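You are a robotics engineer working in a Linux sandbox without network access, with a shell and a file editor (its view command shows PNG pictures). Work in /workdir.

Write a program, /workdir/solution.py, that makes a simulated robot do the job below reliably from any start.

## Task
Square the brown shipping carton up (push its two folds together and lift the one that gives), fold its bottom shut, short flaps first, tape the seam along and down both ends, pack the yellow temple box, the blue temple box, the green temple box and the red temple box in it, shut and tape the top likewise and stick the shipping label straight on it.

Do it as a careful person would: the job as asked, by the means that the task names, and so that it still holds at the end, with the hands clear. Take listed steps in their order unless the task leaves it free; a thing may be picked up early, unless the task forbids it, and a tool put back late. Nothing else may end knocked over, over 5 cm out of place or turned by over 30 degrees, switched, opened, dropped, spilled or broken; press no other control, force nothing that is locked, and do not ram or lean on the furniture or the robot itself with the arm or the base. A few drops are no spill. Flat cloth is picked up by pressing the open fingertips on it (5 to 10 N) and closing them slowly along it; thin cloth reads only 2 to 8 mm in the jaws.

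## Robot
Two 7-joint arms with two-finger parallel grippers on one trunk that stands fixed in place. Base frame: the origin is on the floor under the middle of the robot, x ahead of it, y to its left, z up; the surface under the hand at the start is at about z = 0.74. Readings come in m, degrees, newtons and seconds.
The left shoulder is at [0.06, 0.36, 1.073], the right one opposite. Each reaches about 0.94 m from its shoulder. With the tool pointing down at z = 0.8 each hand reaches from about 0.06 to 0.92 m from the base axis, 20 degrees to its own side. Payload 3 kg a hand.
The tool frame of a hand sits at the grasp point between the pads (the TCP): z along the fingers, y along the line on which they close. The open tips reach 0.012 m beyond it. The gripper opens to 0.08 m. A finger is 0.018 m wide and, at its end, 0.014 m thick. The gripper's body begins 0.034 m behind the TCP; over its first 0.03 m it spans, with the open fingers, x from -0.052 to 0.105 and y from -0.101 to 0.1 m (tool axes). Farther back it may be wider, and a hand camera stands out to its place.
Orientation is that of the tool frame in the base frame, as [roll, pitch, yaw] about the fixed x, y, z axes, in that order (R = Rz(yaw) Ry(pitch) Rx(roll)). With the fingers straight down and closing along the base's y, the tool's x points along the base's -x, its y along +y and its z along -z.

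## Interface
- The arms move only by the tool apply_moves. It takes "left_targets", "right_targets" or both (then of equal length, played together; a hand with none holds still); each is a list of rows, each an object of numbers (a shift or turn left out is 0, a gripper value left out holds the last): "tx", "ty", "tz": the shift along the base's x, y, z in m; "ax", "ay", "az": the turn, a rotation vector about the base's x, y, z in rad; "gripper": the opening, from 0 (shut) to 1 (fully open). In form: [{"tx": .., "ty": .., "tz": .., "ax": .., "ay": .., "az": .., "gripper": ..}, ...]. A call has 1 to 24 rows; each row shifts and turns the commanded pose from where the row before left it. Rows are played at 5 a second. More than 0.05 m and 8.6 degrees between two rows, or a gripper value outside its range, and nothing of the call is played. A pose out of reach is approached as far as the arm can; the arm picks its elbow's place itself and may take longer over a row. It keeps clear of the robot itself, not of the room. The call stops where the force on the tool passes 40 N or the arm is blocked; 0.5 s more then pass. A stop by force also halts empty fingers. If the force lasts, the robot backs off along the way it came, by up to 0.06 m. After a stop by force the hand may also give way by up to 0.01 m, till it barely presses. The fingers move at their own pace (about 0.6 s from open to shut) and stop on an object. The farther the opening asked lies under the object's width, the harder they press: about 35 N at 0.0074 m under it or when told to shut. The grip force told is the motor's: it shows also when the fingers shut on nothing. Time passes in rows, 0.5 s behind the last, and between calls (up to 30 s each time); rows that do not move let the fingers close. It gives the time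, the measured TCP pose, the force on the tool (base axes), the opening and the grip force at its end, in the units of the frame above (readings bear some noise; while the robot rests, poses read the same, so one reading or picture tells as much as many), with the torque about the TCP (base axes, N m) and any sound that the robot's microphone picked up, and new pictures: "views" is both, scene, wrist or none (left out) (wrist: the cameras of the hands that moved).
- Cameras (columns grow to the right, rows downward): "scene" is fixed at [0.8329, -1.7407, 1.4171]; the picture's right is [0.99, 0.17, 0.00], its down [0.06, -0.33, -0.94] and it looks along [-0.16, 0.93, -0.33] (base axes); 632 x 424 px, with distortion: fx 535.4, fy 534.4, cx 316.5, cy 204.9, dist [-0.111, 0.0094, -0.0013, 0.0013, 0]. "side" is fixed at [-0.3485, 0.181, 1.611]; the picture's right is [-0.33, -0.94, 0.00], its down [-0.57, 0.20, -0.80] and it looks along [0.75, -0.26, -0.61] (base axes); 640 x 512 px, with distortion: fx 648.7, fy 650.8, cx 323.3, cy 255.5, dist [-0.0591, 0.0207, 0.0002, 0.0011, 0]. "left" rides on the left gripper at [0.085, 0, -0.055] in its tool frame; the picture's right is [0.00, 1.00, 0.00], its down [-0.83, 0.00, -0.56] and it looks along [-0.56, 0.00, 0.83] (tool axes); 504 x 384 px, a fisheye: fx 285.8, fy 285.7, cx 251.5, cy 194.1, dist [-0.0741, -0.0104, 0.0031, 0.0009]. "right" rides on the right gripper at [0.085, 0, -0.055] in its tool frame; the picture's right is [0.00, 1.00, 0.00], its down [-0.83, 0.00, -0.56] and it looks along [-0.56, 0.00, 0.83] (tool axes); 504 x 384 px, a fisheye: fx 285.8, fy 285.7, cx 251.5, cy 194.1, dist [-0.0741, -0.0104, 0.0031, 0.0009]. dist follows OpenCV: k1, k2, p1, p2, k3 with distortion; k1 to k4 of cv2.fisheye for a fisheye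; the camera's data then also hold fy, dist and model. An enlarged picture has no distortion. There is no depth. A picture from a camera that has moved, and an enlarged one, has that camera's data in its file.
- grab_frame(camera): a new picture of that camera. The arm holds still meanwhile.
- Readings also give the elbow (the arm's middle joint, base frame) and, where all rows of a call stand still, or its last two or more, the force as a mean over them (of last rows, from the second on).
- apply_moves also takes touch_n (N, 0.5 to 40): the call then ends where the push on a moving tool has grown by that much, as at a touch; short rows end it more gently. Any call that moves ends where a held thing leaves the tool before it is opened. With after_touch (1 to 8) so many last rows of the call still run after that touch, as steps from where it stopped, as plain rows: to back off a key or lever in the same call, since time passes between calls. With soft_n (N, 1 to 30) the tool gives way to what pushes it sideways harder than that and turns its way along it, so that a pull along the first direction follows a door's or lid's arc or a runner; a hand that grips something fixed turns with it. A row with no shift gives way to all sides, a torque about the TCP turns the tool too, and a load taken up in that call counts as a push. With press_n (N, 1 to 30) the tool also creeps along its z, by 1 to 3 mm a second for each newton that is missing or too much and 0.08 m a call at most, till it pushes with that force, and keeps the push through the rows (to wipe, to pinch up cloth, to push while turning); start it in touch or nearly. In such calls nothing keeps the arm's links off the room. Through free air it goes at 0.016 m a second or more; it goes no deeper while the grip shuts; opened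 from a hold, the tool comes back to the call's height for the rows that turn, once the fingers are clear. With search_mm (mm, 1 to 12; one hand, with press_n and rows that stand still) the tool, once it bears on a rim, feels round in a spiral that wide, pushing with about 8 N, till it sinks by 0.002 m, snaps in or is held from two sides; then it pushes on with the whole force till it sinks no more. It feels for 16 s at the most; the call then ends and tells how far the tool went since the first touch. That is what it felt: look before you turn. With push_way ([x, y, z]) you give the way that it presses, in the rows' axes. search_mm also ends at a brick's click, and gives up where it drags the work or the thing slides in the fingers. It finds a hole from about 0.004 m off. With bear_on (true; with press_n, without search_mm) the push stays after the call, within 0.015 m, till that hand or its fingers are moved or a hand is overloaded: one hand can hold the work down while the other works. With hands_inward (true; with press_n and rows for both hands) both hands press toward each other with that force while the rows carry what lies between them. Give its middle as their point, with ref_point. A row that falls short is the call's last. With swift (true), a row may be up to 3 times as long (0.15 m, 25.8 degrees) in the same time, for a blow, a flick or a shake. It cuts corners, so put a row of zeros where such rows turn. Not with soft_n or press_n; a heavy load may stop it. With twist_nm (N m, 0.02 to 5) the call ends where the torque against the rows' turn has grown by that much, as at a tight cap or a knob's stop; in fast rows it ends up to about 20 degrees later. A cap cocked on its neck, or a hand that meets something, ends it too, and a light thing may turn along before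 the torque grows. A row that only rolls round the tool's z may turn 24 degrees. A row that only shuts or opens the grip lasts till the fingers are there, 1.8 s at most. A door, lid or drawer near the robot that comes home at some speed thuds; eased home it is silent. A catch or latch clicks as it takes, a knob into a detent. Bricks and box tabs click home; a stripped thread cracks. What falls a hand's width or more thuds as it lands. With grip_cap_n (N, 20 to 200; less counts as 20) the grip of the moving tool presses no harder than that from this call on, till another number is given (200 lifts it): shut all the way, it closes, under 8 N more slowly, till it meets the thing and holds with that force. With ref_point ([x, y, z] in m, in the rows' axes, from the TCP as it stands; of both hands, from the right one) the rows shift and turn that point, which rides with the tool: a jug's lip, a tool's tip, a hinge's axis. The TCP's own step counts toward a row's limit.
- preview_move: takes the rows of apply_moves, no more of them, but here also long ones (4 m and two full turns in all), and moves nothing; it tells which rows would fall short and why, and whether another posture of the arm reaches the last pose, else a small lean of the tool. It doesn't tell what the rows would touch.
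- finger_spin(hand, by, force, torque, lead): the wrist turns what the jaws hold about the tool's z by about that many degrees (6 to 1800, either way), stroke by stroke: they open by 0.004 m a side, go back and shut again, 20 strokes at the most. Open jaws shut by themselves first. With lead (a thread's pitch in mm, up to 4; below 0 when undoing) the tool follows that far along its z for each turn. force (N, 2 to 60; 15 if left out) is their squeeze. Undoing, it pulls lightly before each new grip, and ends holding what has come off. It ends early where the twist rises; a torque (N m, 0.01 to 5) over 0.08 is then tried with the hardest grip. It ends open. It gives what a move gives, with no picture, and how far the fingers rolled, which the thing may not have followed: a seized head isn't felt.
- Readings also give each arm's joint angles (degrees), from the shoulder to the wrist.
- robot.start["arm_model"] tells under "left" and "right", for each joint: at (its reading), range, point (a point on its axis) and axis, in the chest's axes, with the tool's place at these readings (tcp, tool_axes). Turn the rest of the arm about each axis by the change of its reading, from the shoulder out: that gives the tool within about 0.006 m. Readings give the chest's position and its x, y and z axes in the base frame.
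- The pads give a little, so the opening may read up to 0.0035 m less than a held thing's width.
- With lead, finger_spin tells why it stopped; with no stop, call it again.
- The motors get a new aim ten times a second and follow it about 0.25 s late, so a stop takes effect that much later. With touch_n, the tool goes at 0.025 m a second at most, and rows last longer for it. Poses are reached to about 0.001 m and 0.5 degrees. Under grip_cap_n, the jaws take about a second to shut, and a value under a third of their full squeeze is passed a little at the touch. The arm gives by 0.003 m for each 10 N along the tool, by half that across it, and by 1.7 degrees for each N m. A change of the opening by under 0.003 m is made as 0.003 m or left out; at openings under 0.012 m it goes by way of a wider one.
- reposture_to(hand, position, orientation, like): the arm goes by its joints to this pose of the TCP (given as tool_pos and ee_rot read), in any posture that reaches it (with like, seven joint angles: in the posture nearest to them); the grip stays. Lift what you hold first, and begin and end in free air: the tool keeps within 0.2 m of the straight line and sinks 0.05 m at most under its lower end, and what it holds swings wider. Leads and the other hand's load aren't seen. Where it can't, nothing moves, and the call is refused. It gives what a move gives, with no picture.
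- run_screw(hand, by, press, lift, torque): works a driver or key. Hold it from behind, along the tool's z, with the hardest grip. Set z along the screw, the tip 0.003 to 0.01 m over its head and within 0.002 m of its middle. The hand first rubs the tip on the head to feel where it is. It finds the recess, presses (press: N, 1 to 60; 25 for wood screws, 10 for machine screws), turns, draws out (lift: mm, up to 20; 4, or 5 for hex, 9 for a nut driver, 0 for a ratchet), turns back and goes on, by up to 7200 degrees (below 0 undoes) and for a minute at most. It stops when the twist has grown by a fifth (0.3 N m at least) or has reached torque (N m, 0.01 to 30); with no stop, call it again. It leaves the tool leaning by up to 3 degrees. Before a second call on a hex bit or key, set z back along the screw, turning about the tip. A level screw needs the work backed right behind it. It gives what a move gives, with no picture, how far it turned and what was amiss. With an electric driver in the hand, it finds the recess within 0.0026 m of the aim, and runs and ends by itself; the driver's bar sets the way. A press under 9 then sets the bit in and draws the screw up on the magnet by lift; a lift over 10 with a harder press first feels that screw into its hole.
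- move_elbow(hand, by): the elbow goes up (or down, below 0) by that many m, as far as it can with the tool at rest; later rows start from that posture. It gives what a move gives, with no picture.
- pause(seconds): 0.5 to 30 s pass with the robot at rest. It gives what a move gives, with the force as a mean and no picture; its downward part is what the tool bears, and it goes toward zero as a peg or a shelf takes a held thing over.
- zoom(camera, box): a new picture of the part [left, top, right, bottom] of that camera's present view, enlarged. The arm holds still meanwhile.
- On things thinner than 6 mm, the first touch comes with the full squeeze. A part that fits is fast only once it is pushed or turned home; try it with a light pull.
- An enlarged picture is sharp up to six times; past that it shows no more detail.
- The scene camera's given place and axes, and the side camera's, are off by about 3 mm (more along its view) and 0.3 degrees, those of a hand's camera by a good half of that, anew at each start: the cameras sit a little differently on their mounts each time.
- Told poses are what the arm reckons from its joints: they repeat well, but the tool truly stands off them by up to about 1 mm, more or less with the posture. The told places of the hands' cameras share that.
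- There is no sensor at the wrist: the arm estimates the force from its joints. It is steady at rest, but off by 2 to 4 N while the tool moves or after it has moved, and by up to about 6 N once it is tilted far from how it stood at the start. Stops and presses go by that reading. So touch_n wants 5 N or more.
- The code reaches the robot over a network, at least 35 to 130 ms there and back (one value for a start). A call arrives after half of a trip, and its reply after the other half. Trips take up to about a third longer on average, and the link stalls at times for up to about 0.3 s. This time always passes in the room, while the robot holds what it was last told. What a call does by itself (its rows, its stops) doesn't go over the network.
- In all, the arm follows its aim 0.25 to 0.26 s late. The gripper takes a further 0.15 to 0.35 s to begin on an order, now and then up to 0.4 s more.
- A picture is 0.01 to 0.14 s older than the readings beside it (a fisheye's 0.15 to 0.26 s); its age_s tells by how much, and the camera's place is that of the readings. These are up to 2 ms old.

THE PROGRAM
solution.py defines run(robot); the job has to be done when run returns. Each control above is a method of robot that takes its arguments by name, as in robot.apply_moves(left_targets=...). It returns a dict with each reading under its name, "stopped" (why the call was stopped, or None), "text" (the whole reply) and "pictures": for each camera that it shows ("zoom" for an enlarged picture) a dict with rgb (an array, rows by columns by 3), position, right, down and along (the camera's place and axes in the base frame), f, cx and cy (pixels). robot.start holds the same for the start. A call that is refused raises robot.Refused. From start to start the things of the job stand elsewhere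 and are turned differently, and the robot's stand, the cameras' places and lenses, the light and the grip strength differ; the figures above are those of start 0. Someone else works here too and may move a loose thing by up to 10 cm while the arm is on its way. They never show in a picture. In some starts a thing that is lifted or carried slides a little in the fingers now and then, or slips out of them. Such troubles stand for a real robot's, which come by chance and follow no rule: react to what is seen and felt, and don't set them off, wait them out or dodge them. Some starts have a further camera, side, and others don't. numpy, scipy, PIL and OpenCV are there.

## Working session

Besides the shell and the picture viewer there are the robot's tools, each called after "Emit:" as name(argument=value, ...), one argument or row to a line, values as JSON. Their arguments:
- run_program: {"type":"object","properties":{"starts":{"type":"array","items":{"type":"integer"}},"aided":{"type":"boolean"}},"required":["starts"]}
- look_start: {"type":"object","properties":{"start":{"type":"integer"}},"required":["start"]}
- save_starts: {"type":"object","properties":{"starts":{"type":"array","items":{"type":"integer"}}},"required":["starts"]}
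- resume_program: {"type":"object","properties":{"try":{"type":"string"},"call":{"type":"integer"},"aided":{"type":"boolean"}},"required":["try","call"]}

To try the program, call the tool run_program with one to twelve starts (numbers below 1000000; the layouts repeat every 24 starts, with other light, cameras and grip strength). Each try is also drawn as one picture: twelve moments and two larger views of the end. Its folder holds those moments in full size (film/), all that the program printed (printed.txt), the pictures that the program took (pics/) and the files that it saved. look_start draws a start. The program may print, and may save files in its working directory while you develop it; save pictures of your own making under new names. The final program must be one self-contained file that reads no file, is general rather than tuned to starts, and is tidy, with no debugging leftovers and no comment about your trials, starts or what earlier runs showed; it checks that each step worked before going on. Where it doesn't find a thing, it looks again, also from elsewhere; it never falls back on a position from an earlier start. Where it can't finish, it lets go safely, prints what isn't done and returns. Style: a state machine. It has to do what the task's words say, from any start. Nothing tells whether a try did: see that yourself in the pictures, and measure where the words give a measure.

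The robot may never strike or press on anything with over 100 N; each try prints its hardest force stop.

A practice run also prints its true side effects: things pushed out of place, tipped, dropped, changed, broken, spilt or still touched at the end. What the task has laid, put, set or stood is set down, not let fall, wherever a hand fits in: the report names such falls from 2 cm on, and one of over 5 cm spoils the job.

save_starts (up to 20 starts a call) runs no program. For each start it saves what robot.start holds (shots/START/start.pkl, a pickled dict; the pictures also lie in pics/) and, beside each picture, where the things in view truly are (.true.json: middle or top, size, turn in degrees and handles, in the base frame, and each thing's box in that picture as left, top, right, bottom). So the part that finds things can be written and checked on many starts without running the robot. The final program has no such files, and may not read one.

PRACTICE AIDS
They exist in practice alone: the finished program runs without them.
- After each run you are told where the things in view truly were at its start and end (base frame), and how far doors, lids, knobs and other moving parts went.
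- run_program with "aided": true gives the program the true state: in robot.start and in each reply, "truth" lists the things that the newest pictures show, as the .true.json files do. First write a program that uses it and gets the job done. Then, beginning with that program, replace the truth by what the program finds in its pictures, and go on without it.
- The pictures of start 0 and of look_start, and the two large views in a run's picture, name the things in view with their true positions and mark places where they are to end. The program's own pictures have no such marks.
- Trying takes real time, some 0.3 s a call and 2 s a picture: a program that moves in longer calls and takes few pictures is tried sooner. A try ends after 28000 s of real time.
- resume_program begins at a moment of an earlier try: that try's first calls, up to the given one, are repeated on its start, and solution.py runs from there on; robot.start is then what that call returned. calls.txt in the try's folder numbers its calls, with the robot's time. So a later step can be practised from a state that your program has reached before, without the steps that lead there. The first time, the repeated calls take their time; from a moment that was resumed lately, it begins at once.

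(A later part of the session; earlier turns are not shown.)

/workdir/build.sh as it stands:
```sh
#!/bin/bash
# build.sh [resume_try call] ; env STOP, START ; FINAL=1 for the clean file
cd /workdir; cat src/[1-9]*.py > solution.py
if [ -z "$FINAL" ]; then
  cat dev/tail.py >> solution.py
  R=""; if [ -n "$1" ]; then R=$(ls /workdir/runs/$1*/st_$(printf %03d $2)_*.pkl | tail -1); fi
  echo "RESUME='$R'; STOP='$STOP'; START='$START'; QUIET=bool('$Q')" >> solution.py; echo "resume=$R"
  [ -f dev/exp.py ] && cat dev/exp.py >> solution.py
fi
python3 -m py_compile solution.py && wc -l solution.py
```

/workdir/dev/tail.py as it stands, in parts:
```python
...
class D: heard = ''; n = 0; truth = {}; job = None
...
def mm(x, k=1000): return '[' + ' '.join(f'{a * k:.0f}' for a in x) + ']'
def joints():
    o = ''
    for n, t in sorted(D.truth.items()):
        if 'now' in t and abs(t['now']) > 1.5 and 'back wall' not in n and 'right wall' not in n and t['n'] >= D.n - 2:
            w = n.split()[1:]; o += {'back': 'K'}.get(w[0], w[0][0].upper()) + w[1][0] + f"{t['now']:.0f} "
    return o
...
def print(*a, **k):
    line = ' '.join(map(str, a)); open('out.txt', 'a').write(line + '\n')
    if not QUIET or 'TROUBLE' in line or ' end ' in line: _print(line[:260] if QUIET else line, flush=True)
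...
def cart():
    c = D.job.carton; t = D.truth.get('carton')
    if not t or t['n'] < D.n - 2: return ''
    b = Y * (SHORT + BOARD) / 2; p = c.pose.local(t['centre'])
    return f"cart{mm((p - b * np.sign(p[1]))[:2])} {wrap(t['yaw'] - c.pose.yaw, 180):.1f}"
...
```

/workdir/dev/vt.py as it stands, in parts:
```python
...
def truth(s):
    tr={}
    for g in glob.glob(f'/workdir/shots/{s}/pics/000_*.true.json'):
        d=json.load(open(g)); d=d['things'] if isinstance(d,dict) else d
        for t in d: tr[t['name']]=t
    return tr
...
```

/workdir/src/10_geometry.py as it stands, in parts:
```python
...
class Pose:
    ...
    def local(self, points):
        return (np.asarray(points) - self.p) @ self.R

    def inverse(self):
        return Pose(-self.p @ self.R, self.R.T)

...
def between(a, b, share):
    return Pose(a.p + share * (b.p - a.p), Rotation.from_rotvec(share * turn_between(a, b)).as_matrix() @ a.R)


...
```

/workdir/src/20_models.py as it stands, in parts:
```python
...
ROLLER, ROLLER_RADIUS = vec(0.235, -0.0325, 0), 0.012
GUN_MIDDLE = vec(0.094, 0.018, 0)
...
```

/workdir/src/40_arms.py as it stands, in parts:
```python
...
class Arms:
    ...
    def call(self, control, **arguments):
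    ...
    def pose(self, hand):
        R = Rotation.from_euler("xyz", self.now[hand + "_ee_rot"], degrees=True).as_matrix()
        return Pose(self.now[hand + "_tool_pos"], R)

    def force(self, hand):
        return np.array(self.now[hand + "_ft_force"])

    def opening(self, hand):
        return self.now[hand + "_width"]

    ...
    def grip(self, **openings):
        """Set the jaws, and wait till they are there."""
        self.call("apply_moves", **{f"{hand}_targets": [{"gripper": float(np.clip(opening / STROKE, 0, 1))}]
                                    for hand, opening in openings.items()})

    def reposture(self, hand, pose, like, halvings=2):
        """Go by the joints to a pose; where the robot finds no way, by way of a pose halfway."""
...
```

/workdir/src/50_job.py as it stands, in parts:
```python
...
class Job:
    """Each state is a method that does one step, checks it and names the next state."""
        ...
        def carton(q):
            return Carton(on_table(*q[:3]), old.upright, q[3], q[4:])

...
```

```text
truly, parts that move: brown shipping carton front bottom flap turns from 90 (shut) to 0 (open) degrees: 0 at the start, -1.5 to 90.3 on the way, 90 at the end; brown shipping carton back bottom flap turns from 90 (shut) to 0 (open) degrees: 0 at the start, -5 to 90.3 on the way, 90 at the end; brown shipping carton left bottom flap turns from 90 (shut) to 0 (open) degrees: 0 at the start, -0.2 to 129 on the way, 89.7 at the end; brown shipping carton right bottom flap turns from 90 (shut) to 0 (open) degrees: -0 at the start, -0 to 131.7 on the way, 89.7 at the end; brown shipping carton back wall turns from 90 (shut) to 0 (open) degrees: 178 at the start, 49 to 178 on the way, 92.2 at the end; brown shipping carton left wall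 turns from 90 (shut) to 0 (open) degrees: 2 at the start, 2 to 131 on the way, 87.8 at the end; brown shipping carton right wall turns from 90 (shut) to 0 (open) degrees: 2 at the start, 2 to 131 on the way, 87.8 at the end; brown shipping carton left top flap turns from 90 (shut) to 0 (open) degrees: 0 at the start, -0.7 to 132.3 on the way, 89.9 at the end
266 TROUBLE pick_box the green box is not in the jaws ['pick_box:1558', 'require:759']
512 end None real=1767 [] {'take_gun': 2, 'pick_box': 5}

start 160: the program ran to its end; ended at 1111 s after 522 calls; force stops 0; side effects: none; picture: runs/089_start160/film.png
truly, at the start (base frame, m): brown shipping carton middle [0.645, -0.168, 0.742], turned -45.0 degrees; yellow temple box middle [0.457, -0.094, 0.757], turned 47.0 degrees; brown shipping carton inside top [0.613, -0.2, 0.828], turned -45.0 degrees; blue temple box middle [0.4, -0.014, 0.757], turned 126.0 degrees; green temple box middle [0.564, 0.012, 0.757], turned 46.0 degrees; red temple box middle [0.507, 0.068, 0.757], turned 43.0 degrees; shipping label middle [0.634, 0.139, 0.815], turned -45.0 degrees; brown shipping carton left bottom flap middle [0.556, -0.207, 0.749], turned to 0.0 degrees (shut 90.0, open 0.0); brown shipping carton front bottom flap middle [0.578, -0.235, 0.742], turned to 0.0 degrees (shut 90.0, open 0.0); brown shipping carton left wall middle [0.62, -0.144, 0.749], turned to 2.0 degrees (shut 90.0, open 0.0); brown shipping carton back bottom flap middle [0.699, -0.355, 0.752], turned to 0.0 degrees (shut 90.0, open 0.0); brown shipping carton left top flap middle [0.684, -0.08, 0.749], turned to 0.0 degrees (shut 90.0, open 0.0); brown shipping carton front top flap middle [0.711, -0.102,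 0.742], turned to 0.0 degrees (shut 90.0, open 0.0); brown shipping carton back wall middle [0.765, -0.289, 0.752], turned to 178.0 degrees (shut 90.0, open 0.0); label feeder middle [0.653, 0.158, 0.777], turned -45.0 degrees; brown shipping carton right bottom flap middle [0.726, -0.377, 0.745], turned to -0.0 degrees (shut 90.0, open 0.0)
truly, at the end (base frame, m): brown shipping carton middle [0.698, -0.18, 0.792], turned -60.0 degrees; yellow temple box middle [0.587, -0.136, 0.764], turned -145.0 degrees; brown shipping carton inside top [0.623, -0.223, 0.748], turned -60.0 degrees; blue temple box middle [0.684, -0.301, 0.764], turned 29.0 degrees; green temple box middle [0.611, -0.17, 0.764], turned -145.0 degrees; red temple box middle [0.645, -0.228, 0.762], turned 31.0 degrees; shipping label middle [0.671, -0.22, 0.845], turned 30.0 degrees; brown shipping carton back top flap middle [0.588, -0.251, 0.843], turned to 90.0 degrees (shut 90.0, open 0.0); brown shipping carton right top flap middle [0.663, -0.295, 0.839], turned to 89.9 degrees (shut 90.0, open 0.0); brown shipping carton back wall middle [0.551, -0.272, 0.792], turned to 92.3 degrees (shut 90.0, open 0.0); brown shipping carton right wall middle [0.686, -0.331, 0.792], turned to 87.7 degrees (shut 90.0, open 0.0); brown shipping carton front top flap middle [0.661, -0.201, 0.843], turned to 90.1 degrees (shut 90.0, open 0.0)
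truly, parts that move: brown shipping carton left bottom flap turns from 90 (shut) to 0 (open) degrees: 0 at the start, -0.2 to 131.5 on the way, 89.7 at the end; brown shipping carton front bottom flap turns from 90 (shut) to 0 (open) degrees: 0 at the start, -1.2 to 90.3 on the way, 90 at the end; brown shipping carton left wall turns from 90 (shut) to 0 (open) degrees: 2 at the start, 2 to 132.9 on the way, 87.7 at the end; brown shipping carton back bottom flap turns from 90 (shut) to 0 (open) degrees: 0 at the start, -5.2 to 90.3 on the way, 90 at the end; brown shipping carton left top flap turns from 90 (shut) to 0 (open) degrees: 0 at the start, -0.4 to 131.5 on the way, 89.9 at the end; brown shipping carton front top flap turns from 90 (shut) to 0 (open) degrees: 0 at the start, -2.2 to 90.3 on the way, 90.1 at the end; brown shipping carton back wall turns from 90 (shut) to 0 (open) degrees: 178 at the start, 47.1 to 178 on the way, 92.3 at the end; brown shipping carton right bottom flap turns from 90 (shut) to 0 (open) degrees: -0 at the start, -0.6 to 132 on the way, 89.7 at the end
522 end None real=1826 [] {'take_gun': 2, 'pick_box': 5, 'shift_box': 1}
```

```bash
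cd /workdir; d=runs/089_start144; awk '$1>155 && $1<178' $d/log.txt | cut -c1-200; grep -A16 "return_gun t" $d/out.txt | cut -c1-170; grep -H "carried" runs/089*/out.txt | cut -c10-120; ls $d/pics | tail -12
```

```text
156 apply_moves t=301.0 r[412 1 927] F[-6 5 -3] w22.0 q[-65 -21 130 147 -113 63 86]    | Kb90 Kt3 Fb90 Lb90 Lw88 Rb90  cart[2 -2] 0.6
157 apply_moves t=302.2 r[399 19 926] F[-2 0 -5] w22.0 q[-64 -22 132 145 -109 64 84]    | Kb90 Kt3 Fb90 Lb90 Lw88 Rb90  cart[2 -2] 0.6
158 apply_moves t=303.6 l[616 -170 979] F[-2 0 -1] w0.0 q[38 39 2 80 34 52 -154]    | Kb90 Kt2 Fb90 Lb90 Lw88 Rb90  cart[0 -2] 1.6
159 apply_moves t=306.3 l[546 -74 1219] F[-1 2 -1] w0.0 q[36 9 -1 91 30 71 -147]    | Kb90 Kt2 Fb90 Lb90 Lw88 Rb90  cart[0 -2] 1.6
160 apply_moves t=310.1 r[453 -61 1193] F[-3 1 -4] w22.0 q[-80 53 132 149 -109 58 54] snap   | Kb90 Kt2 Fb90 Lb90 Lw88 Rb90  cart[0 -2] 1.6
161 apply_moves t=313.7 r[696 -399 1180] F[-4 1 -4] w21.8 q[-88 81 103 120 -78 36 -0]    | Kb90 Kt2 Fb90 Lb90 Lw88 Rb90  cart[0 -2] 1.6
162 reposture_to t=316.0 r[749 -477 1147] F[-1 -0 -2] w21.8 q[-85 63 90 107 -13 31 -32]    | Kb90 Fb90 Lb90 Lw88 Rb90  cart[0 -2] 1.6
163 reposture_to t=317.9 r[788 -535 1057] F[-5 -1 2] w0.0 q[-72 65 71 84 22 53 -36] thud stopped (right hand): the held thing left the tool; the commanded pose is now the measured one  | Kb90 Fb90 Lb9
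164 apply_moves t=318.9 r[788 -535 1057] F[-5 -0 2] w0.0 q[-72 65 71 84 22 53 -36]    | Kb90 Fb90 Lb90 Lw88 Rb90  cart[-20 -2] -0.4
165 reposture_to t=322.1 r[500 -500 1120] F[-2 2 1] w0.0 q[-18 -17 0 130 0 67 -38]    | Kb90 Fb90 Lb90 Lw88 Rb90  cart[-20 -2] -0.4
166 reposture_to t=325.8 l[300 260 1140] F[1 -0 0] w0.0 q[23 -57 -0 154 0 82 -22]    | Kb90 Fb90 Lb90 Lw88 Rb90  cart[-20 -2] -0.4
167 apply_moves t=328.6 l[436 -97 1217] F[1 0 1] w0.0 q[26 -10 24 115 2 49 4] r[525 -306 1240] F[-3 1 1] w0.0 q[-7 -20 10 115 6 80 -33]    | Kb90 Fb90 Lb90 Lw88 Rb90  cart[-20 -2] -0.4
168 grab_frame t=None     | Kb90 Fb90 Lb90 Lw88 Rb90  cart[-20 -2] -0.4
169 grab_frame t=None     | Kb90 Fb90 Lb90 Lw88 Rb90  cart[-20 -2] -0.4
170 apply_moves t=334.7 l[472 -81 1077] F[-1 1 2] w48.0 q[38 -1 15 134 50 2 -51]    | Kb90 Fb90 Lb90 Lw88 Rb90  cart[-5 -2] 0.6
171 apply_moves t=336.5 l[527 -160 972] F[0 1 -1] w48.0 q[46 27 9 102 119 -3 -123]    | Kb90 Fb90 Lb90 Lw88 Rb90  cart[-5 -2] 0.6
172 apply_moves t=338.3 l[528 -160 944] F[-1 0 18] w48.0 q[54 30 -1 101 130 2 -131]    | Kb90 Fb90 Lb90 Lw88 Rb90  cart[-5 -2] 0.6
173 apply_moves t=340.6 r[642 -494 1022] F[-3 1 2] w79.6 q[-17 4 4 128 5 28 -12]    | Kb90 Kt2 Fb90 Lb90 Lw88 Rb90  cart[-5 -2] 0.6
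174 grab_frame t=None     | Kb90 Kt2 Fb90 Lb90 Lw88 Rb90  cart[-5 -2] 0.6
175 apply_moves t=345.2 r[765 -555 843] F[-2 2 1] w79.6 q[-36 62 20 61 20 75 -118]    | Kb90 Kt2 Fb90 Lb90 Lw88 Rb90  cart[-5 -2] 0.6
176 apply_moves t=346.5 r[795 -565 828] F[-4 1 0] w79.6 q[-31 81 23 27 14 88 -114]   right hand out of reach, approached as far as the arm can: row 3 (row 3: the arm is stretched; short by 0.009 m and
177 apply_moves t=347.3 r[795 -565 828] F[-3 0 -1] w79.6 q[-31 82 23 27 14 88 -114]   right hand out of reach, approached as far as the arm can: row 1 (row 1: the arm is stretched; short by 0.015 m an
160 return_gun t=310 real=530
163 TROUBLE return_gun stopped (right hand): the held thing left the tool; the commanded pose is now the measured one ['return_gun:1308', 'carry_gun:1185']
  163  Kb90 Fb90 Lb90 Lw88 Rb90  l[-176 66 479] F[-0 -0 -1] w0 e1 r[339 -11 317] F[-2 -4 2] w0 e0
163 recover_taping t=318 real=541
164 look_again_for_gun t=319 real=541
  169 see d[-14 -0] y-54.6 sh87 fl[85 90 87 90] s0.92 err[0 -2] 0.6 Kb90 Fb90 Lb90 Lw88 Rb90 
  174 gun y127 moved[-68 -27 0] slack-149 s0.73 
174 take_gun t=341 real=569
176 TROUBLE take_gun a pose is out of reach ['take_gun:1134', 'swing_gun:1113']
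  176  Kb90 Kt2 Fb90 Lb90 Lw88 Rb90  l[-103 0 204] F[-4 1 19] w48 e10 r[381 -17 88] F[-3 -2 0] w80 e0
176 recover_taping t=346 real=576
177 look_again_for_gun t=347 real=578
  180 see d[-1 2] y-54.1 sh87 fl[90 90 90 90] s0.77 err[1 -5] 0.1 Kb90 Kt2 Fb90 Lb90 Lw88 Rb90 
  182 gun y127 moved[-67 -28 0] slack-150 s0.73 
182 take_gun t=358 real=599
184 TROUBLE take_gun a pose is out of reach ['take_gun:1134', 'swing_gun:1113']
  184  Kb90 Kt2 Fb90 Lb90 Lw88 Rb90  l[-102 -1 203] F[-3 1 19] w48 e0 r[382 -23 90] F[-2 -0 0] w80 e0
start145/out.txt:  261 carried gap-6 skew-2.6 N11.8 F[-1 -88 22] lag0 n261
start145/out.txt:  396 carried gap-6 skew-2.4 N12.6 F[-1 -89 22] lag1 n396
start145/out.txt:  535 carried gap-7 skew-2.4 N15.5 F[-0 -84 23] lag-1 n535
start152/out.txt:  197 carried gap-7 skew-2.0 N10.8 F[1 -91 22] lag1 n197
start152/out.txt:  348 carried gap-8 skew-1.6 N14.3 F[1 -84 23] lag-1 n348
start154/out.txt:  197 carried gap-7 skew-2.1 N12.9 F[-0 -87 23] lag-0 n197
start154/out.txt:  359 carried gap-8 skew-2.0 N16.2 F[1 -87 23] lag-0 n359
start155/out.txt:  195 carried gap-8 skew-3.5 N17.9 F[-0 -88 28] lag-3 n195
start155/out.txt:  361 carried gap-7 skew-1.9 N17.5 F[0 -85 23] lag-0 n361
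start156/out.txt:  191 carried gap-6 skew-3.6 N12.1 F[-2 -90 27] lag-2 n191
start156/out.txt:  343 carried gap-9 skew-1.3 N15.4 F[2 -83 23] lag-1 n343
start159/out.txt:  206 carried gap-8 skew-4.2 N11.9 F[-1 -89 26] lag-2 n206
start159/out.txt:  346 carried gap-7 skew-3.1 N10.1 F[0 -84 23] lag-1 n346
start160/out.txt:  195 carried gap-7 skew-3.7 N12.2 F[-1 -85 28] lag-4 n195
start160/out.txt:  339 carried gap-8 skew-2.2 N15.8 F[1 -87 23] lag-0 n339
start162/out.txt:  195 carried gap-6 skew-2.5 N10.1 F[-1 -91 22] lag1 n195
start162/out.txt:  331 carried gap-7 skew-2.2 N13.8 F[-1 -83 23] lag-1 n331
start164/out.txt:  204 carried gap-7 skew-2.9 N12.1 F[-0 -89 25] lag-1 n204
start164/out.txt:  356 carried gap-7 skew-2.1 N14.6 F[1 -84 23] lag-1 n356
start166/out.txt:  194 carried gap-6 skew-2.3 N10.1 F[0 -88 22] lag1 n194
start166/out.txt:  320 carried gap-8 skew-1.5 N14.1 F[1 -85 23] lag-1 n320
215_right.json
215_right.png
217_right.json
217_right.png
224_right.json
224_right.png
226_right.json
226_right.png
233_right.json
233_right.png
235_right.json
235_right.png
```

```bash
cd /workdir; d=runs/089_start164; grep -n "gun" $d/out.txt | cut -c1-150 | head -24; echo; d=runs/089_start161; grep -A45 "find_gun_home t" $d/out.txt | cut -c1-170
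```

```text
14:85 find_gun_home t=186 real=315
15:  87 gun y54 moved[5 -2 0] slack-90 s0.84 
16:87 take_gun t=190 real=322
17:  93 gun y18 moved[-28 27 0] slack12 s0.73 
18:95 find_gun_home t=207 real=348
19:  97 gun y18 moved[-28 27 0] slack12 s0.71 
20:97 take_gun t=213 real=357
21:99 find_gun_home t=219 real=364
22:  101 gun y18 moved[-0 -0 0] slack12 s0.73 
23:101 take_gun t=225 real=372
24:103 find_gun_home t=230 real=380
25:  105 gun y18 moved[0 -1 0] slack12 s0.70 
26:105 take_gun t=236 real=390
28:111 bring_gun t=248 real=410
53:167 return_gun t=352 real=595
54:173 lay_gun_down t=368 real=621
128:398 find_gun_home t=856 real=1386
129:  400 gun y18 moved[2 1 0] slack11 s0.80 
130:400 take_gun t=860 real=1396
131:402 find_gun_home t=865 real=1405
132:  404 gun y17 moved[2 1 0] slack11 s0.71 
133:404 take_gun t=871 real=1416
134:406 find_gun_home t=876 real=1424
135:  408 gun y17 moved[2 1 0] slack12 s0.71 

85 find_gun_home t=186 real=321
  87 gun y55 moved[2 -4 0] slack-67 s0.76 
87 take_gun t=190 real=328
  93 gun y27 moved[-25 21 0] slack14 s0.65 
98 TROUBLE take_gun stopped in row 9 (right hand): the held thing left the tool; the commanded pose is now the measured one ['take_gun:1145', 'move:692']
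  98  Kb87 Fb87 Lb90 Lw88 Rb90  l[-102 4 206] F[-3 0 4] w48 e12 r[346 47 133] F[1 -0 -1] w0 e0
98 recover_taping t=213 real=359
99 look_again_for_gun t=215 real=362
  102 see d[0 0] y-54.6 sh88 fl[90 90 90 90] s0.74 err[1 -3] -0.4 Kb87 Kt2 Fb88 Lb90 Lw88 Rb90 
  104 gun y4 moved[-74 8 0] slack85 s0.56 
104 take_gun t=226 real=380
  110 inhand d[1 0 0] piv0.0 s0.51 w21.8 grip37 err h[0 -0 -1] c[1 -1 -1]
110 bring_gun t=238 real=402
114 tape_right_end t=254 real=431
    116 free lag0.2 F-1.5 cant0
  117 inhand d[1 0 0] piv0.0 s0.57 w21.8 grip37 err h[1 -0 0] c[-0 -1 -2]
    126 bear 172 lag0.8 F0.0 d20.1
  118-126 lay 154..126 depth20.1 w21.8 q[-71 73 72 96 15 36 -42] cart[10 75] 28.6 
126 TROUBLE tape_right_end the roller finds no firm board ['tape_right_end:1251', 'lt:2036']
  126  Kb88 Fb86 Lb90 Lw88 Rb90  l[-103 4 206] F[-3 1 5] w48 e0 r[289 -10 223] F[0 1 -3] w22 e1
126 recover_taping t=268 real=459
127 return_gun t=270 real=462
131 lay_gun_down t=278 real=478
  132 inhand d[2 0 -0] piv-0.0 s0.53 w21.8 grip37 err h[1 0 1] c[0 -0 -2]
137 look_again_for_gun t=287 real=496
  140 see d[0 0] y-54.6 sh88 fl[90 90 30 90] s0.03 err[13 75] 28.6 Kb88 Fb86 Lb90 Lw88 Rb90 
140 TROUBLE look_again_for_gun the standing carton is not where it was ['look_again_for_gun:1376', 'looks_shut:1077']
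  140  Kb88 Fb86 Lb90 Lw88 Rb90  l[-103 4 206] F[-3 1 5] w48 e0 r[40 -94 394] F[2 -0 -2] w50 e0
140 recover_taping t=294 real=508
141 look_again_for_gun t=298 real=513
  144 see d[0 0] y-54.6 sh88 fl[90 90 30 90] s0.04 err[13 75] 28.6 Kb88 Fb86 Lb90 Lw88 Rb90 
144 TROUBLE look_again_for_gun the standing carton is not where it was ['look_again_for_gun:1376', 'looks_shut:1077']
  144  Kb88 Fb86 Lb90 Lw88 Rb90  l[-102 4 206] F[-3 1 4] w48 e1 r[39 -94 395] F[0 -0 -1] w50 e1
144 recover_taping t=301 real=527
145 look_again_for_gun t=308 real=533
  148 see d[0 0] y-54.6 sh88 fl[90 90 30 90] s0.01 err[13 75] 28.6 Kb88 Fb86 Lb90 Lw88 Rb90 
148 TROUBLE look_again_for_gun the standing carton is not where it was ['look_again_for_gun:1376', 'looks_shut:1077']
  148  Kb88 Fb86 Lb90 Lw88 Rb90  l[-102 4 206] F[-2 1 4] w48 e0 r[40 -94 394] F[0 1 0] w50 e0
148 give_up t=312 real=547
151 end None real=559 ['tape its bottom', 'pack the boxes', 'fold its top', 'tape its top', 'put the tape gun back', 'stick the label on straight'] {'take_gun': 2}
```

```bash
cd /workdir; cat > dev/exp.py <<'E'

def carry_gun(self, pose, like):
    a = self.arms; p0 = a.pose('right'); q0 = np.array(a.joints('right'))
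    n = 4 if D.n < 175 else 1
    for i in range(1, n + 1):
        try: a.reposture('right', between(p0, pose, i / n), q0 + (np.array(like) - q0) * i / n)
        finally:
            a.call('grab_frame', camera='scene'); g = a.pose('right') @ self.grip.inverse(); t = D.truth.get('red tape gun')
            print(D.n, f"t{a.now['t']:.1f} roller{mm(self.carton.pose.local(g(ROLLER)))} w{a.opening('right')*1000:.1f} F{mm(a.force('right'),1)} M{np.round(a.now['right_moment'],2)}", f"h{mm(g.local(t['handles'][0]))} c{mm(g.local(t['centre']) - GUN_MIDDLE)} n{t['n']}" if t else '', cart())
Job.carry_gun = carry_gun
E
STOP=lay_gun_down ./build.sh 089_start144 160
```

```text
resume=/workdir/runs/089_start144/st_160_return_gun.pkl
2105 solution.py
```

Emit:
resume_program(
  try="089_start144",
  call=160,
  aided=true,
)

```text
start 144: the program ran to its end; ended at 677 s after 195 calls; force stops 0; side effects: none; picture: runs/090_start144/film.png
truly, at the start (base frame, m): brown shipping carton middle [0.6, -0.251, 0.742], turned -34.0 degrees; yellow temple box middle [0.392, -0.103, 0.757], turned 36.0 degrees; brown shipping carton inside top [0.575, -0.288, 0.828], turned -34.0 degrees; blue temple box middle [0.375, -0.013, 0.757], turned 55.0 degrees; green temple box middle [0.531, -0.035, 0.757], turned 52.0 degrees; red temple box middle [0.486, 0.065, 0.757], turned -86.0 degrees; shipping label middle [0.595, 0.126, 0.815], turned -38.0 degrees; label feeder middle [0.611, 0.146, 0.777], turned -38.0 degrees; brown shipping carton left bottom flap middle [0.52, -0.306, 0.749], turned to 0.0 degrees (shut 90.0, open 0.0); brown shipping carton front bottom flap middle [0.547, -0.329, 0.742], turned to 0.0 degrees (shut 90.0, open 0.0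); brown shipping carton left wall middle [0.57, -0.231, 0.749], turned to 2.0 degrees (shut 90.0, open 0.0); brown shipping carton back bottom flap middle [0.688, -0.423, 0.752], turned to 0.0 degrees (shut 90.0, open 0.0); brown shipping carton left top flap middle [0.621, -0.157, 0.749], turned to 0.0 degrees (shut 90.0, open 0.0); brown shipping carton back wall middle [0.741, -0.346, 0.752], turned to 178.0 degrees (shut 90.0, open 0.0); brown shipping carton front top flap middle [0.652, -0.173, 0.742], turned to 0.0 degrees (shut 90.0, open 0.0); brown shipping carton right bottom flap middle [0.72, -0.44, 0.745], turned to -0.0 degrees (shut 90.0, open 0.0)
truly, at the end (base frame, m): brown shipping carton middle [0.511, -0.295, 0.876], turned -59.0 degrees; yellow temple box middle [0.392, -0.103, 0.757], turned 36.0 degrees; brown shipping carton inside top [0.585, -0.25, 0.921], turned -59.0 degrees; blue temple box middle [0.375, -0.013, 0.757], turned 55.0 degrees; green temple box middle [0.531, -0.035, 0.757], turned 52.0 degrees; red temple box middle [0.486, 0.065, 0.757], turned -86.0 degrees; shipping label middle [0.595, 0.126, 0.815], turned -38.0 degrees; brown shipping carton right bottom flap middle [0.629, -0.32, 0.923], turned to 90.0 degrees (shut 90.0, open 0.0); brown shipping carton front bottom flap middle [0.548, -0.273, 0.927], turned to 90.2 degrees (shut 90.0, open 0.0); brown shipping carton right wall middle [0.65, -0.357, 0.876], turned to 87.9 degrees (shut 90.0, open 0.0); brown shipping carton back bottom flap middle [0.626, -0.233, 0.927], turned to 90.2 degrees (shut 90.0, open 0.0); brown shipping carton left bottom flap middle [0.545, -0.186, 0.923], turned to 90.0 degrees (shut 90.0, open 0.0); brown shipping carton right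 top flap middle [0.65, -0.357, 0.787], turned to 0.7 degrees (shut 90.0, open 0.0); brown shipping carton front top flap middle [0.511, -0.296, 0.783], turned to -0.5 degrees (shut 90.0, open 0.0); brown shipping carton back wall middle [0.663, -0.21, 0.876], turned to 92.1 degrees (shut 90.0, open 0.0); brown shipping carton left wall middle [0.524, -0.149, 0.876], turned to 87.9 degrees (shut 90.0, open 0.0)
truly, parts that move: brown shipping carton left bottom flap turns from 90 (shut) to 0 (open) degrees: 0 at the start, 0 to 129.7 on the way, 90 at the end; brown shipping carton front bottom flap turns from 90 (shut) to 0 (open) degrees: 0 at the start, -1.5 to 90.3 on the way, 90.2 at the end; brown shipping carton left wall turns from 90 (shut) to 0 (open) degrees: 2 at the start, 2 to 131.7 on the way, 87.9 at the end; brown shipping carton back bottom flap turns from 90 (shut) to 0 (open) degrees: 0 at the start, -5 to 90.3 on the way, 90.2 at the end; brown shipping carton left top flap turns from 90 (shut) to 0 (open) degrees: 0 at the start, -0.5 to 0 on the way, -0.3 at the end; brown shipping carton back wall turns from 90 (shut) to 0 (open) degrees: 178 at the start, 48.3 to 178 on the way, 92.1 at the end; brown shipping carton front top flap turns from 90 (shut) to 0 (open) degrees: 0 at the start, -1 to 1.3 on the way, -0.5 at the end; brown shipping carton right bottom flap turns from 90 (shut) to 0 (open) degrees: -0 at the start, -0 to 130 on the way, 90 at the end
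7 fl[84 88 89 88] s0.93 err[1 -2] 0.1 Kb90 Fb90 Lb90 Lw88 Rb90 
  248 see d[0 -0] y-59.2 sh87 fl[84 89 88 89] s0.92 err[1 -2] 0.2 Kb90 Fb90 Lb90 Lw88 Rb90 
248 fold_short_flaps t=457 real=162
250 bring_back t=465 real=167
  253 see d[0 -0] y-59.1 sh87 fl[84 89 88 89] s0.92 err[1 -2] 0.1 Kb90 Fb90 Lb90 Lw88 Rb90 
  266 carried gap-7 skew-2.3 N15.9 F[-2 -90 22] lag1 n266
  273 see d[3 -0] y-59.6 sh88 fl[84 89 88 89] s0.93 err[-3 -2] 0.6 Kb90 Fb90 Lb90 Lw88 Rb90 
273 fold_short_flaps t=504 real=209
275 fold_long_flaps t=511 real=213
  289 see d[-0 4] y-58.9 sh88 fl[90 90 90 90] s0.74 err[-3 -1] -0.1 Kb90 Kt2 Fb90 Lb90 Lw88 Rb90 
289 find_gun_home t=542 real=250
295 TROUBLE find_gun_home the tape gun can't be seen ['find_gun_home:1121', 'sg:2018']
  295  Kb90 Kt2 Fb90 Lb90 Lw88 Rb90  l[-102 -1 204] F[-4 -3 15] w48 e10 r[-185 -282 340] F[-3 -1 1] w80 e0
295 recover_taping t=552 real=265
296 look_again_for_gun t=554 real=266
  299 see d[-1 1] y-58.8 sh89 fl[90 90 90 90] s0.72 err[-3 -2] -0.2 Kb90 Kt2 Fb90 Lb90 Lw88 Rb90 
299 recover_folding t=558 real=273
  305 see d[-2 -1] y-59.0 sh88 fl[91 90 88 89] s0.91 err[-4 -2] 0.0 Kb90 Fb90 Lb90 Lw88 Rb90 
  305 see d[-0 0] y-59.0 sh88 fl[84 91 87 93] s0.92 err[-3 -2] 0.0 Kb90 Fb90 Lb90 Lw88 Rb90 
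305 fold_short_flaps t=570 real=290
307 bring_back t=579 real=296
  310 see d[0 0] y-59.0 sh88 fl[84 91 87 93] s0.92 err[-3 -2] 0.0 Kb90 Fb90 Lb90 Lw88 Rb90 
  323 carried gap-7 skew-2.5 N14.6 F[-2 -90 23] lag0 n323
  330 see d[2 -1] y-60.0 sh87 fl[84 91 87 93] s0.93 err[-0 -2] 1.0 Kb90 Fb90 Lb90 Lw88 Rb90 
330 fold_short_flaps t=618 real=338
332 fold_long_flaps t=625 real=342
  346 see d[-2 5] y-58.3 sh87 fl[90 90 90 90] s0.79 err[0 -3] -0.7 Kb90 Kt2 Fb90 Lb90 Lw88 Rb90 
346 find_gun_home t=654 real=380
347 TROUBLE find_gun_home a pose is out of reach ['find_gun_home:1121', 'sg:2018']
  347  Kb90 Kt3 Fb90 Lb90 Lw88 Rb90  l[-103 -2 204] F[-3 -0 18] w48 e10 r[-90 -278 326] F[-4 -1 -1] w80 e0
347 recover_taping t=659 real=384
348 look_again_for_gun t=660 real=385
  351 see d[-0 -0] y-58.5 sh87 fl[90 90 90 90] s0.76 err[1 -2] -0.5 Kb90 Kt2 Fb90 Lb90 Lw88 Rb90 
352 TROUBLE look_again_for_gun a pose is out of reach ['look_again_for_gun:1386', 'sg:2018']
  352  Kb90 Kt2 Fb90 Lb90 Lw88 Rb90  l[-102 -3 204] F[-1 -2 20] w48 e0 r[-81 -288 328] F[-3 -2 -0] w80 e0
352 give_up t=668 real=397
355 end None real=402 ['tape its bottom', 'pack the boxes', 'fold its top', 'tape its top', 'put the tape gun back', 'stick the label on straight'] {}
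```

```bash
cd /workdir; d=runs/090_start144; head -14 $d/out.txt | cut -c1-200; head -12 $d/log.txt | cut -c1-170; ls $d/pics | head -20
```

```text
160 return_gun t=310 real=0
163 t314.9 roller[152 1 247] w21.8 F[-4 1 -4] M[-0.19 -0.38 -0.11] h[2 0 0] c[1 -1 -1] n163 cart[0 -2] 1.6
165 t316.2 roller[154 1 245] w21.8 F[-3 1 -2] M[-0.11 -0.11 -0.01] h[1 1 0] c[1 0 -2] n165 cart[0 -2] 1.6
167 t317.4 roller[156 -1 246] w21.8 F[-2 2 -3] M[-0.23 -0.28  0.04] h[1 0 0] c[2 -1 -2] n167 cart[0 -2] 1.6
169 t318.6 roller[159 0 250] w21.8 F[-4 0 -2] M[-0.25 -0.31 -0.08] h[2 1 1] c[1 -0 -1] n169 cart[0 -2] 1.6
171 t319.7 roller[155 1 245] w21.8 F[-2 0 -2] M[-0.31 -0.24  0.13] h[2 1 0] c[1 -0 -1] n171 cart[0 -2] 1.6
173 t320.8 roller[153 -0 244] w21.8 F[-2 -1 -4] M[ 0.04 -0.4   0.07] h[2 1 1] c[2 0 -2] n173 cart[0 -2] 1.6
175 t321.9 roller[155 2 245] w21.8 F[-2 1 -4] M[-0.33 -0.44  0.  ] h[2 0 0] c[2 -1 -1] n175 cart[0 -2] 1.6
177 t323.2 roller[160 0 252] w0.0 F[-3 2 2] M[-0.38 -0.34  0.05] h[107 304 12] c[93 235 22] n177 cart[-29 -3] -1.4
177 TROUBLE return_gun stopped (right hand): the held thing left the tool; the commanded pose is now the measured one ['return_gun:1308', 'carry_gun:2101']
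  177  Kb90 Fb90 Lb90 Lw88 Rb90  l[-176 66 479] F[-2 -0 1] w0 e1 r[339 -12 317] F[-3 -1 2] w0 e0
177 recover_taping t=323 real=23
178 look_again_for_gun t=324 real=24
  183 see d[-22 -1] y-55.3 sh87 fl[86 90 87 90] s0.91 err[0 -2] 0.3 Kb90 Fb90 Lb90 Lw88 Rb90 
161 apply_moves t=313.7 r[697 -399 1181] F[-3 1 -4] w21.8 q[-88 81 103 120 -78 36 -1]    | Kb90 Fb90 Lb90 Lw88 Rb90  cart[0 -2] 1.6
162 reposture_to t=314.9 r[710 -419 1172] F[-4 1 -4] w21.8 q[-89 74 98 118 -61 29 -8]    | Kb90 Fb90 Lb90 Lw88 Rb90  cart[0 -2] 1.6
163 grab_frame t=None     | Kb90 Fb90 Lb90 Lw88 Rb90  cart[0 -2] 1.6
164 reposture_to t=316.2 r[722 -438 1163] F[-3 1 -2] w21.8 q[-89 70 96 115 -44 28 -16]    | Kb90 Fb90 Lb90 Lw88 Rb90  cart[0 -2] 1.6
165 grab_frame t=None     | Kb90 Fb90 Lb90 Lw88 Rb90  cart[0 -2] 1.6
166 reposture_to t=317.4 r[736 -457 1154] F[-2 2 -3] w21.8 q[-87 67 93 112 -28 29 -24]    | Kb90 Fb90 Lb90 Lw88 Rb90  cart[0 -2] 1.6
167 grab_frame t=None     | Kb90 Fb90 Lb90 Lw88 Rb90  cart[0 -2] 1.6
168 reposture_to t=318.6 r[748 -476 1146] F[-4 0 -2] w21.8 q[-86 63 90 107 -12 32 -32]    | Kb90 Fb90 Lb90 Lw88 Rb90  cart[0 -2] 1.6
169 grab_frame t=None     | Kb90 Fb90 Lb90 Lw88 Rb90  cart[0 -2] 1.6
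170 reposture_to t=319.7 r[758 -491 1124] F[-2 0 -2] w21.8 q[-83 63 86 103 -2 36 -35]    | Kb90 Fb90 Lb90 Lw88 Rb90  cart[0 -2] 1.6
171 grab_frame t=None     | Kb90 Fb90 Lb90 Lw88 Rb90  cart[0 -2] 1.6
172 reposture_to t=320.8 r[768 -505 1101] F[-2 -1 -4] w21.8 q[-80 64 81 97 6 41 -36]    | Kb90 Fb90 Lb90 Lw88 Rb90  cart[0 -2] 1.6
197_scene.json
197_scene.png
199_scene.json
199_scene.png
201_scene.json
201_scene.png
203_scene.json
203_scene.png
205_scene.json
205_scene.png
207_scene.json
207_scene.png
209_scene.json
209_scene.png
211_scene.json
211_scene.png
216_left.json
216_left.png
217_right.json
217_right.png
```

```bash
cd /workdir; rm dev/exp.py; d=runs/089_start161; awk '$1>79 && $1<120' $d/log.txt | grep -v grab_frame | sed 's/apply_moves/am/; s/reposture_to/rp/; s/K[bt][0-9]* //g; s/[FLR][bw][0-9]* //g' | cut -c1-190
```

```text
80 am t=178.5 r[644 -245 941] F[-3 -4 5] w0.0 q[-1 17 13 116 -6 47 -19]    |  cart[2 -2] 1.7
81 am t=180.7 l[572 -132 972] F[-2 4 -1] w47.6 q[46 27 3 105 103 5 -109]    |  cart[1 -2] 1.7
82 am t=182.6 l[572 -133 942] F[-2 2 15] w47.8 q[48 30 1 103 114 7 -120]    |  cart[1 -2] 1.7
83 am t=183.6 r[649 -252 988] F[1 -2 -1] w0.0 q[-2 14 13 113 -4 53 -20]    |  cart[1 -2] 1.7
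84 am t=185.6 r[570 -304 1135] F[2 -2 -0] w0.0 q[-8 -17 11 133 18 48 -40]    |  cart[2 -1] 1.7
86 am t=189.8 r[810 -433 1023] F[2 -1 -1] w79.8 q[-9 30 4 91 -3 40 1]    |  cart[-1 -1] -0.1
88 am t=193.3 r[872 -552 844] F[-0 -1 0] w79.8 q[-38 67 34 66 8 31 -70]    |  cart[-1 -1] -0.1
89 am t=194.9 r[872 -552 774] F[1 -0 -0] w79.8 q[-36 76 34 60 8 30 -73]    |  cart[-1 -1] -0.1
90 am t=197.7 r[786 -487 774] F[-0 -2 -1] w79.8 q[-46 62 40 96 10 9 -76]    |  cart[-1 -1] -0.1
91 am t=199.3 r[773 -505 844] F[-0 -0 -0] w79.8 q[-51 53 42 102 12 14 -74]    |  cart[-1 -1] -0.1
92 am t=201.6 r[813 -438 1023] F[2 -0 -1] w79.8 q[-7 30 2 90 -1 40 -0]    |  cart[-1 -1] -0.1
94 rp t=205.8 r[885 -466 863] F[-1 1 -0] w79.8 q[17 68 -46 64 77 52 109]    |  cart[-1 -1] -0.1
96 am t=208.2 r[884 -466 774] F[-2 1 -1] w49.9 q[13 77 -41 57 79 47 107]    |  cart[-1 -1] -0.1
97 am t=209.9 r[883 -466 774] F[1 -1 0] w21.8 q[13 77 -41 57 79 47 107]    |  cart[-1 -1] -0.1
98 am t=212.8 r[866 -475 873] F[0 -1 -1] w0.0 q[18 64 -46 71 77 52 105]  stopped in row 9 (right hand): the held thing left the tool; the commanded pose is now the measured one  |  cart[-1 -
99 am t=214.8 r[874 -487 992] F[-1 -2 -1] w0.0 q[18 57 -51 66 70 61 112]    |  cart[-2 -2] -0.1
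100 rp t=219.1 r[499 -500 1120] F[2 -2 -2] w0.0 q[-18 -17 0 130 0 67 -38]    |  cart[-1 -2] -0.1
101 am t=221.3 r[574 -305 1134] F[0 -1 -0] w0.0 q[-4 -16 7 132 17 48 -41]    |  cart[-1 -2] -0.1
103 am t=225.8 r[769 -424 1022] F[-0 -0 -2] w80.1 q[-6 22 1 102 -0 36 -0]    |  cart[-2 -3] -0.4
105 rp t=230.8 r[823 -461 863] F[-0 -0 -1] w80.1 q[-55 69 60 88 -80 36 -152]    |  cart[-2 -3] -0.4
107 am t=233.8 r[822 -460 773] F[1 -0 -1] w49.9 q[-51 77 54 82 -85 31 -151]    |  cart[-2 -3] -0.4
108 am t=235.5 r[822 -460 773] F[0 1 -1] w21.8 q[-51 77 54 82 -85 31 -151]    |  cart[-2 -3] -0.4
109 am t=237.9 r[802 -462 873] F[-0 -1 -5] w21.8 q[-59 66 61 94 -80 35 -151]    |  cart[-3 -3] -0.4
111 rp t=246.2 r[753 -463 1020] F[-1 -1 -5] w21.8 q[30 33 -52 98 62 61 88]    |  cart[10 75] 28.6
112 rp t=248.8 r[703 -461 1070] F[-0 -0 -5] w21.8 q[-25 17 10 99 29 65 81]    |  cart[10 75] 28.6
113 rp t=250.5 r[703 -461 1070] F[1 1 -5] w21.8 q[-48 34 43 80 4 85 66]    |  cart[10 75] 28.6
114 rp t=253.6 r[817 -502 1056] F[-2 2 -3] w21.8 q[-68 69 74 82 16 49 -31]    |  cart[10 75] 28.6
115 am t=255.4 r[811 -492 962] F[-0 1 -3] w21.8 q[-67 75 70 86 14 43 -41]    |  cart[10 75] 28.6
116 am t=256.6 r[804 -482 963] F[0 2 -3] w21.8 q[-68 74 70 89 14 41 -42]    |  cart[10 75] 28.6
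118 am t=259.5 r[800 -477 963] F[-2 1 -4] w21.8 q[-69 74 71 91 14 40 -42]    |  cart[10 75] 28.6
119 am t=260.5 r[798 -475 962] F[-3 -1 -2] w21.8 q[-69 74 71 92 14 39 -42]    |  cart[10 75] 28.6
```

```bash
cd /workdir; d=runs/089_start164; ls $d | grep "fit_09[3-9]\|fit_10[0-7]\|fit_40[0-4]"; cat dev/mos.py; grep -c . $d/calls.txt; ls $d/pics | grep png | awk -F_ '$1>100 && $1<150' | tr '\n' ' '
```

```text
fit_093_025.jpg
fit_095_026.jpg
fit_097_027.jpg
fit_099_028.jpg
fit_101_029.jpg
fit_103_030.jpg
fit_105_031.jpg
fit_107_032.jpg
fit_400_180.jpg
fit_402_181.jpg
fit_404_182.jpg
import sys, cv2, numpy as np
def mos(files, out, cols=3, w=632):
    ims=[]
    for f in files:
        im=cv2.imread(f)
        if im is None: im=np.zeros((100,100,3),np.uint8)
        s=w/im.shape[1]
        im=cv2.resize(im,None,fx=s,fy=s,interpolation=cv2.INTER_AREA if s<1 else cv2.INTER_CUBIC)
        cv2.putText(im,'/'.join(f.split('/')[-3:]),(3,14),0,0.45,(0,255,255),1)
        ims.append(im)
    h=max(i.shape[0] for i in ims)
    rows=(len(ims)+cols-1)//cols
    M=np.zeros((rows*h,cols*w+2,3),np.uint8)
    for k,i in enumerate(ims):
        M[(k//cols)*h:(k//cols)*h+i.shape[0],(k%cols)*w:(k%cols)*w+i.shape[1]]=i
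    cv2.imwrite(out,M)
if __name__=='__main__':
    mos(sys.argv[4:],sys.argv[1],int(sys.argv[2]),int(sys.argv[3]))
441
109_right.png 112_right.png 119_right.png 121_right.png 124_right.png 126_right.png 129_right.png 131_right.png 133_right.png 136_right.png 140_right.png 148_right.png 
```

```bash
cd /workdir; d=runs/089_start164; python3 dev/mos.py /tmp/m.png 3 420 $d/pics/119_right.png $d/pics/121_right.png $d/pics/124_right.png $d/fit_093_025.jpg $d/fit_095_026.jpg $d/fit_107_032.jpg
```

```text
(no output)
```

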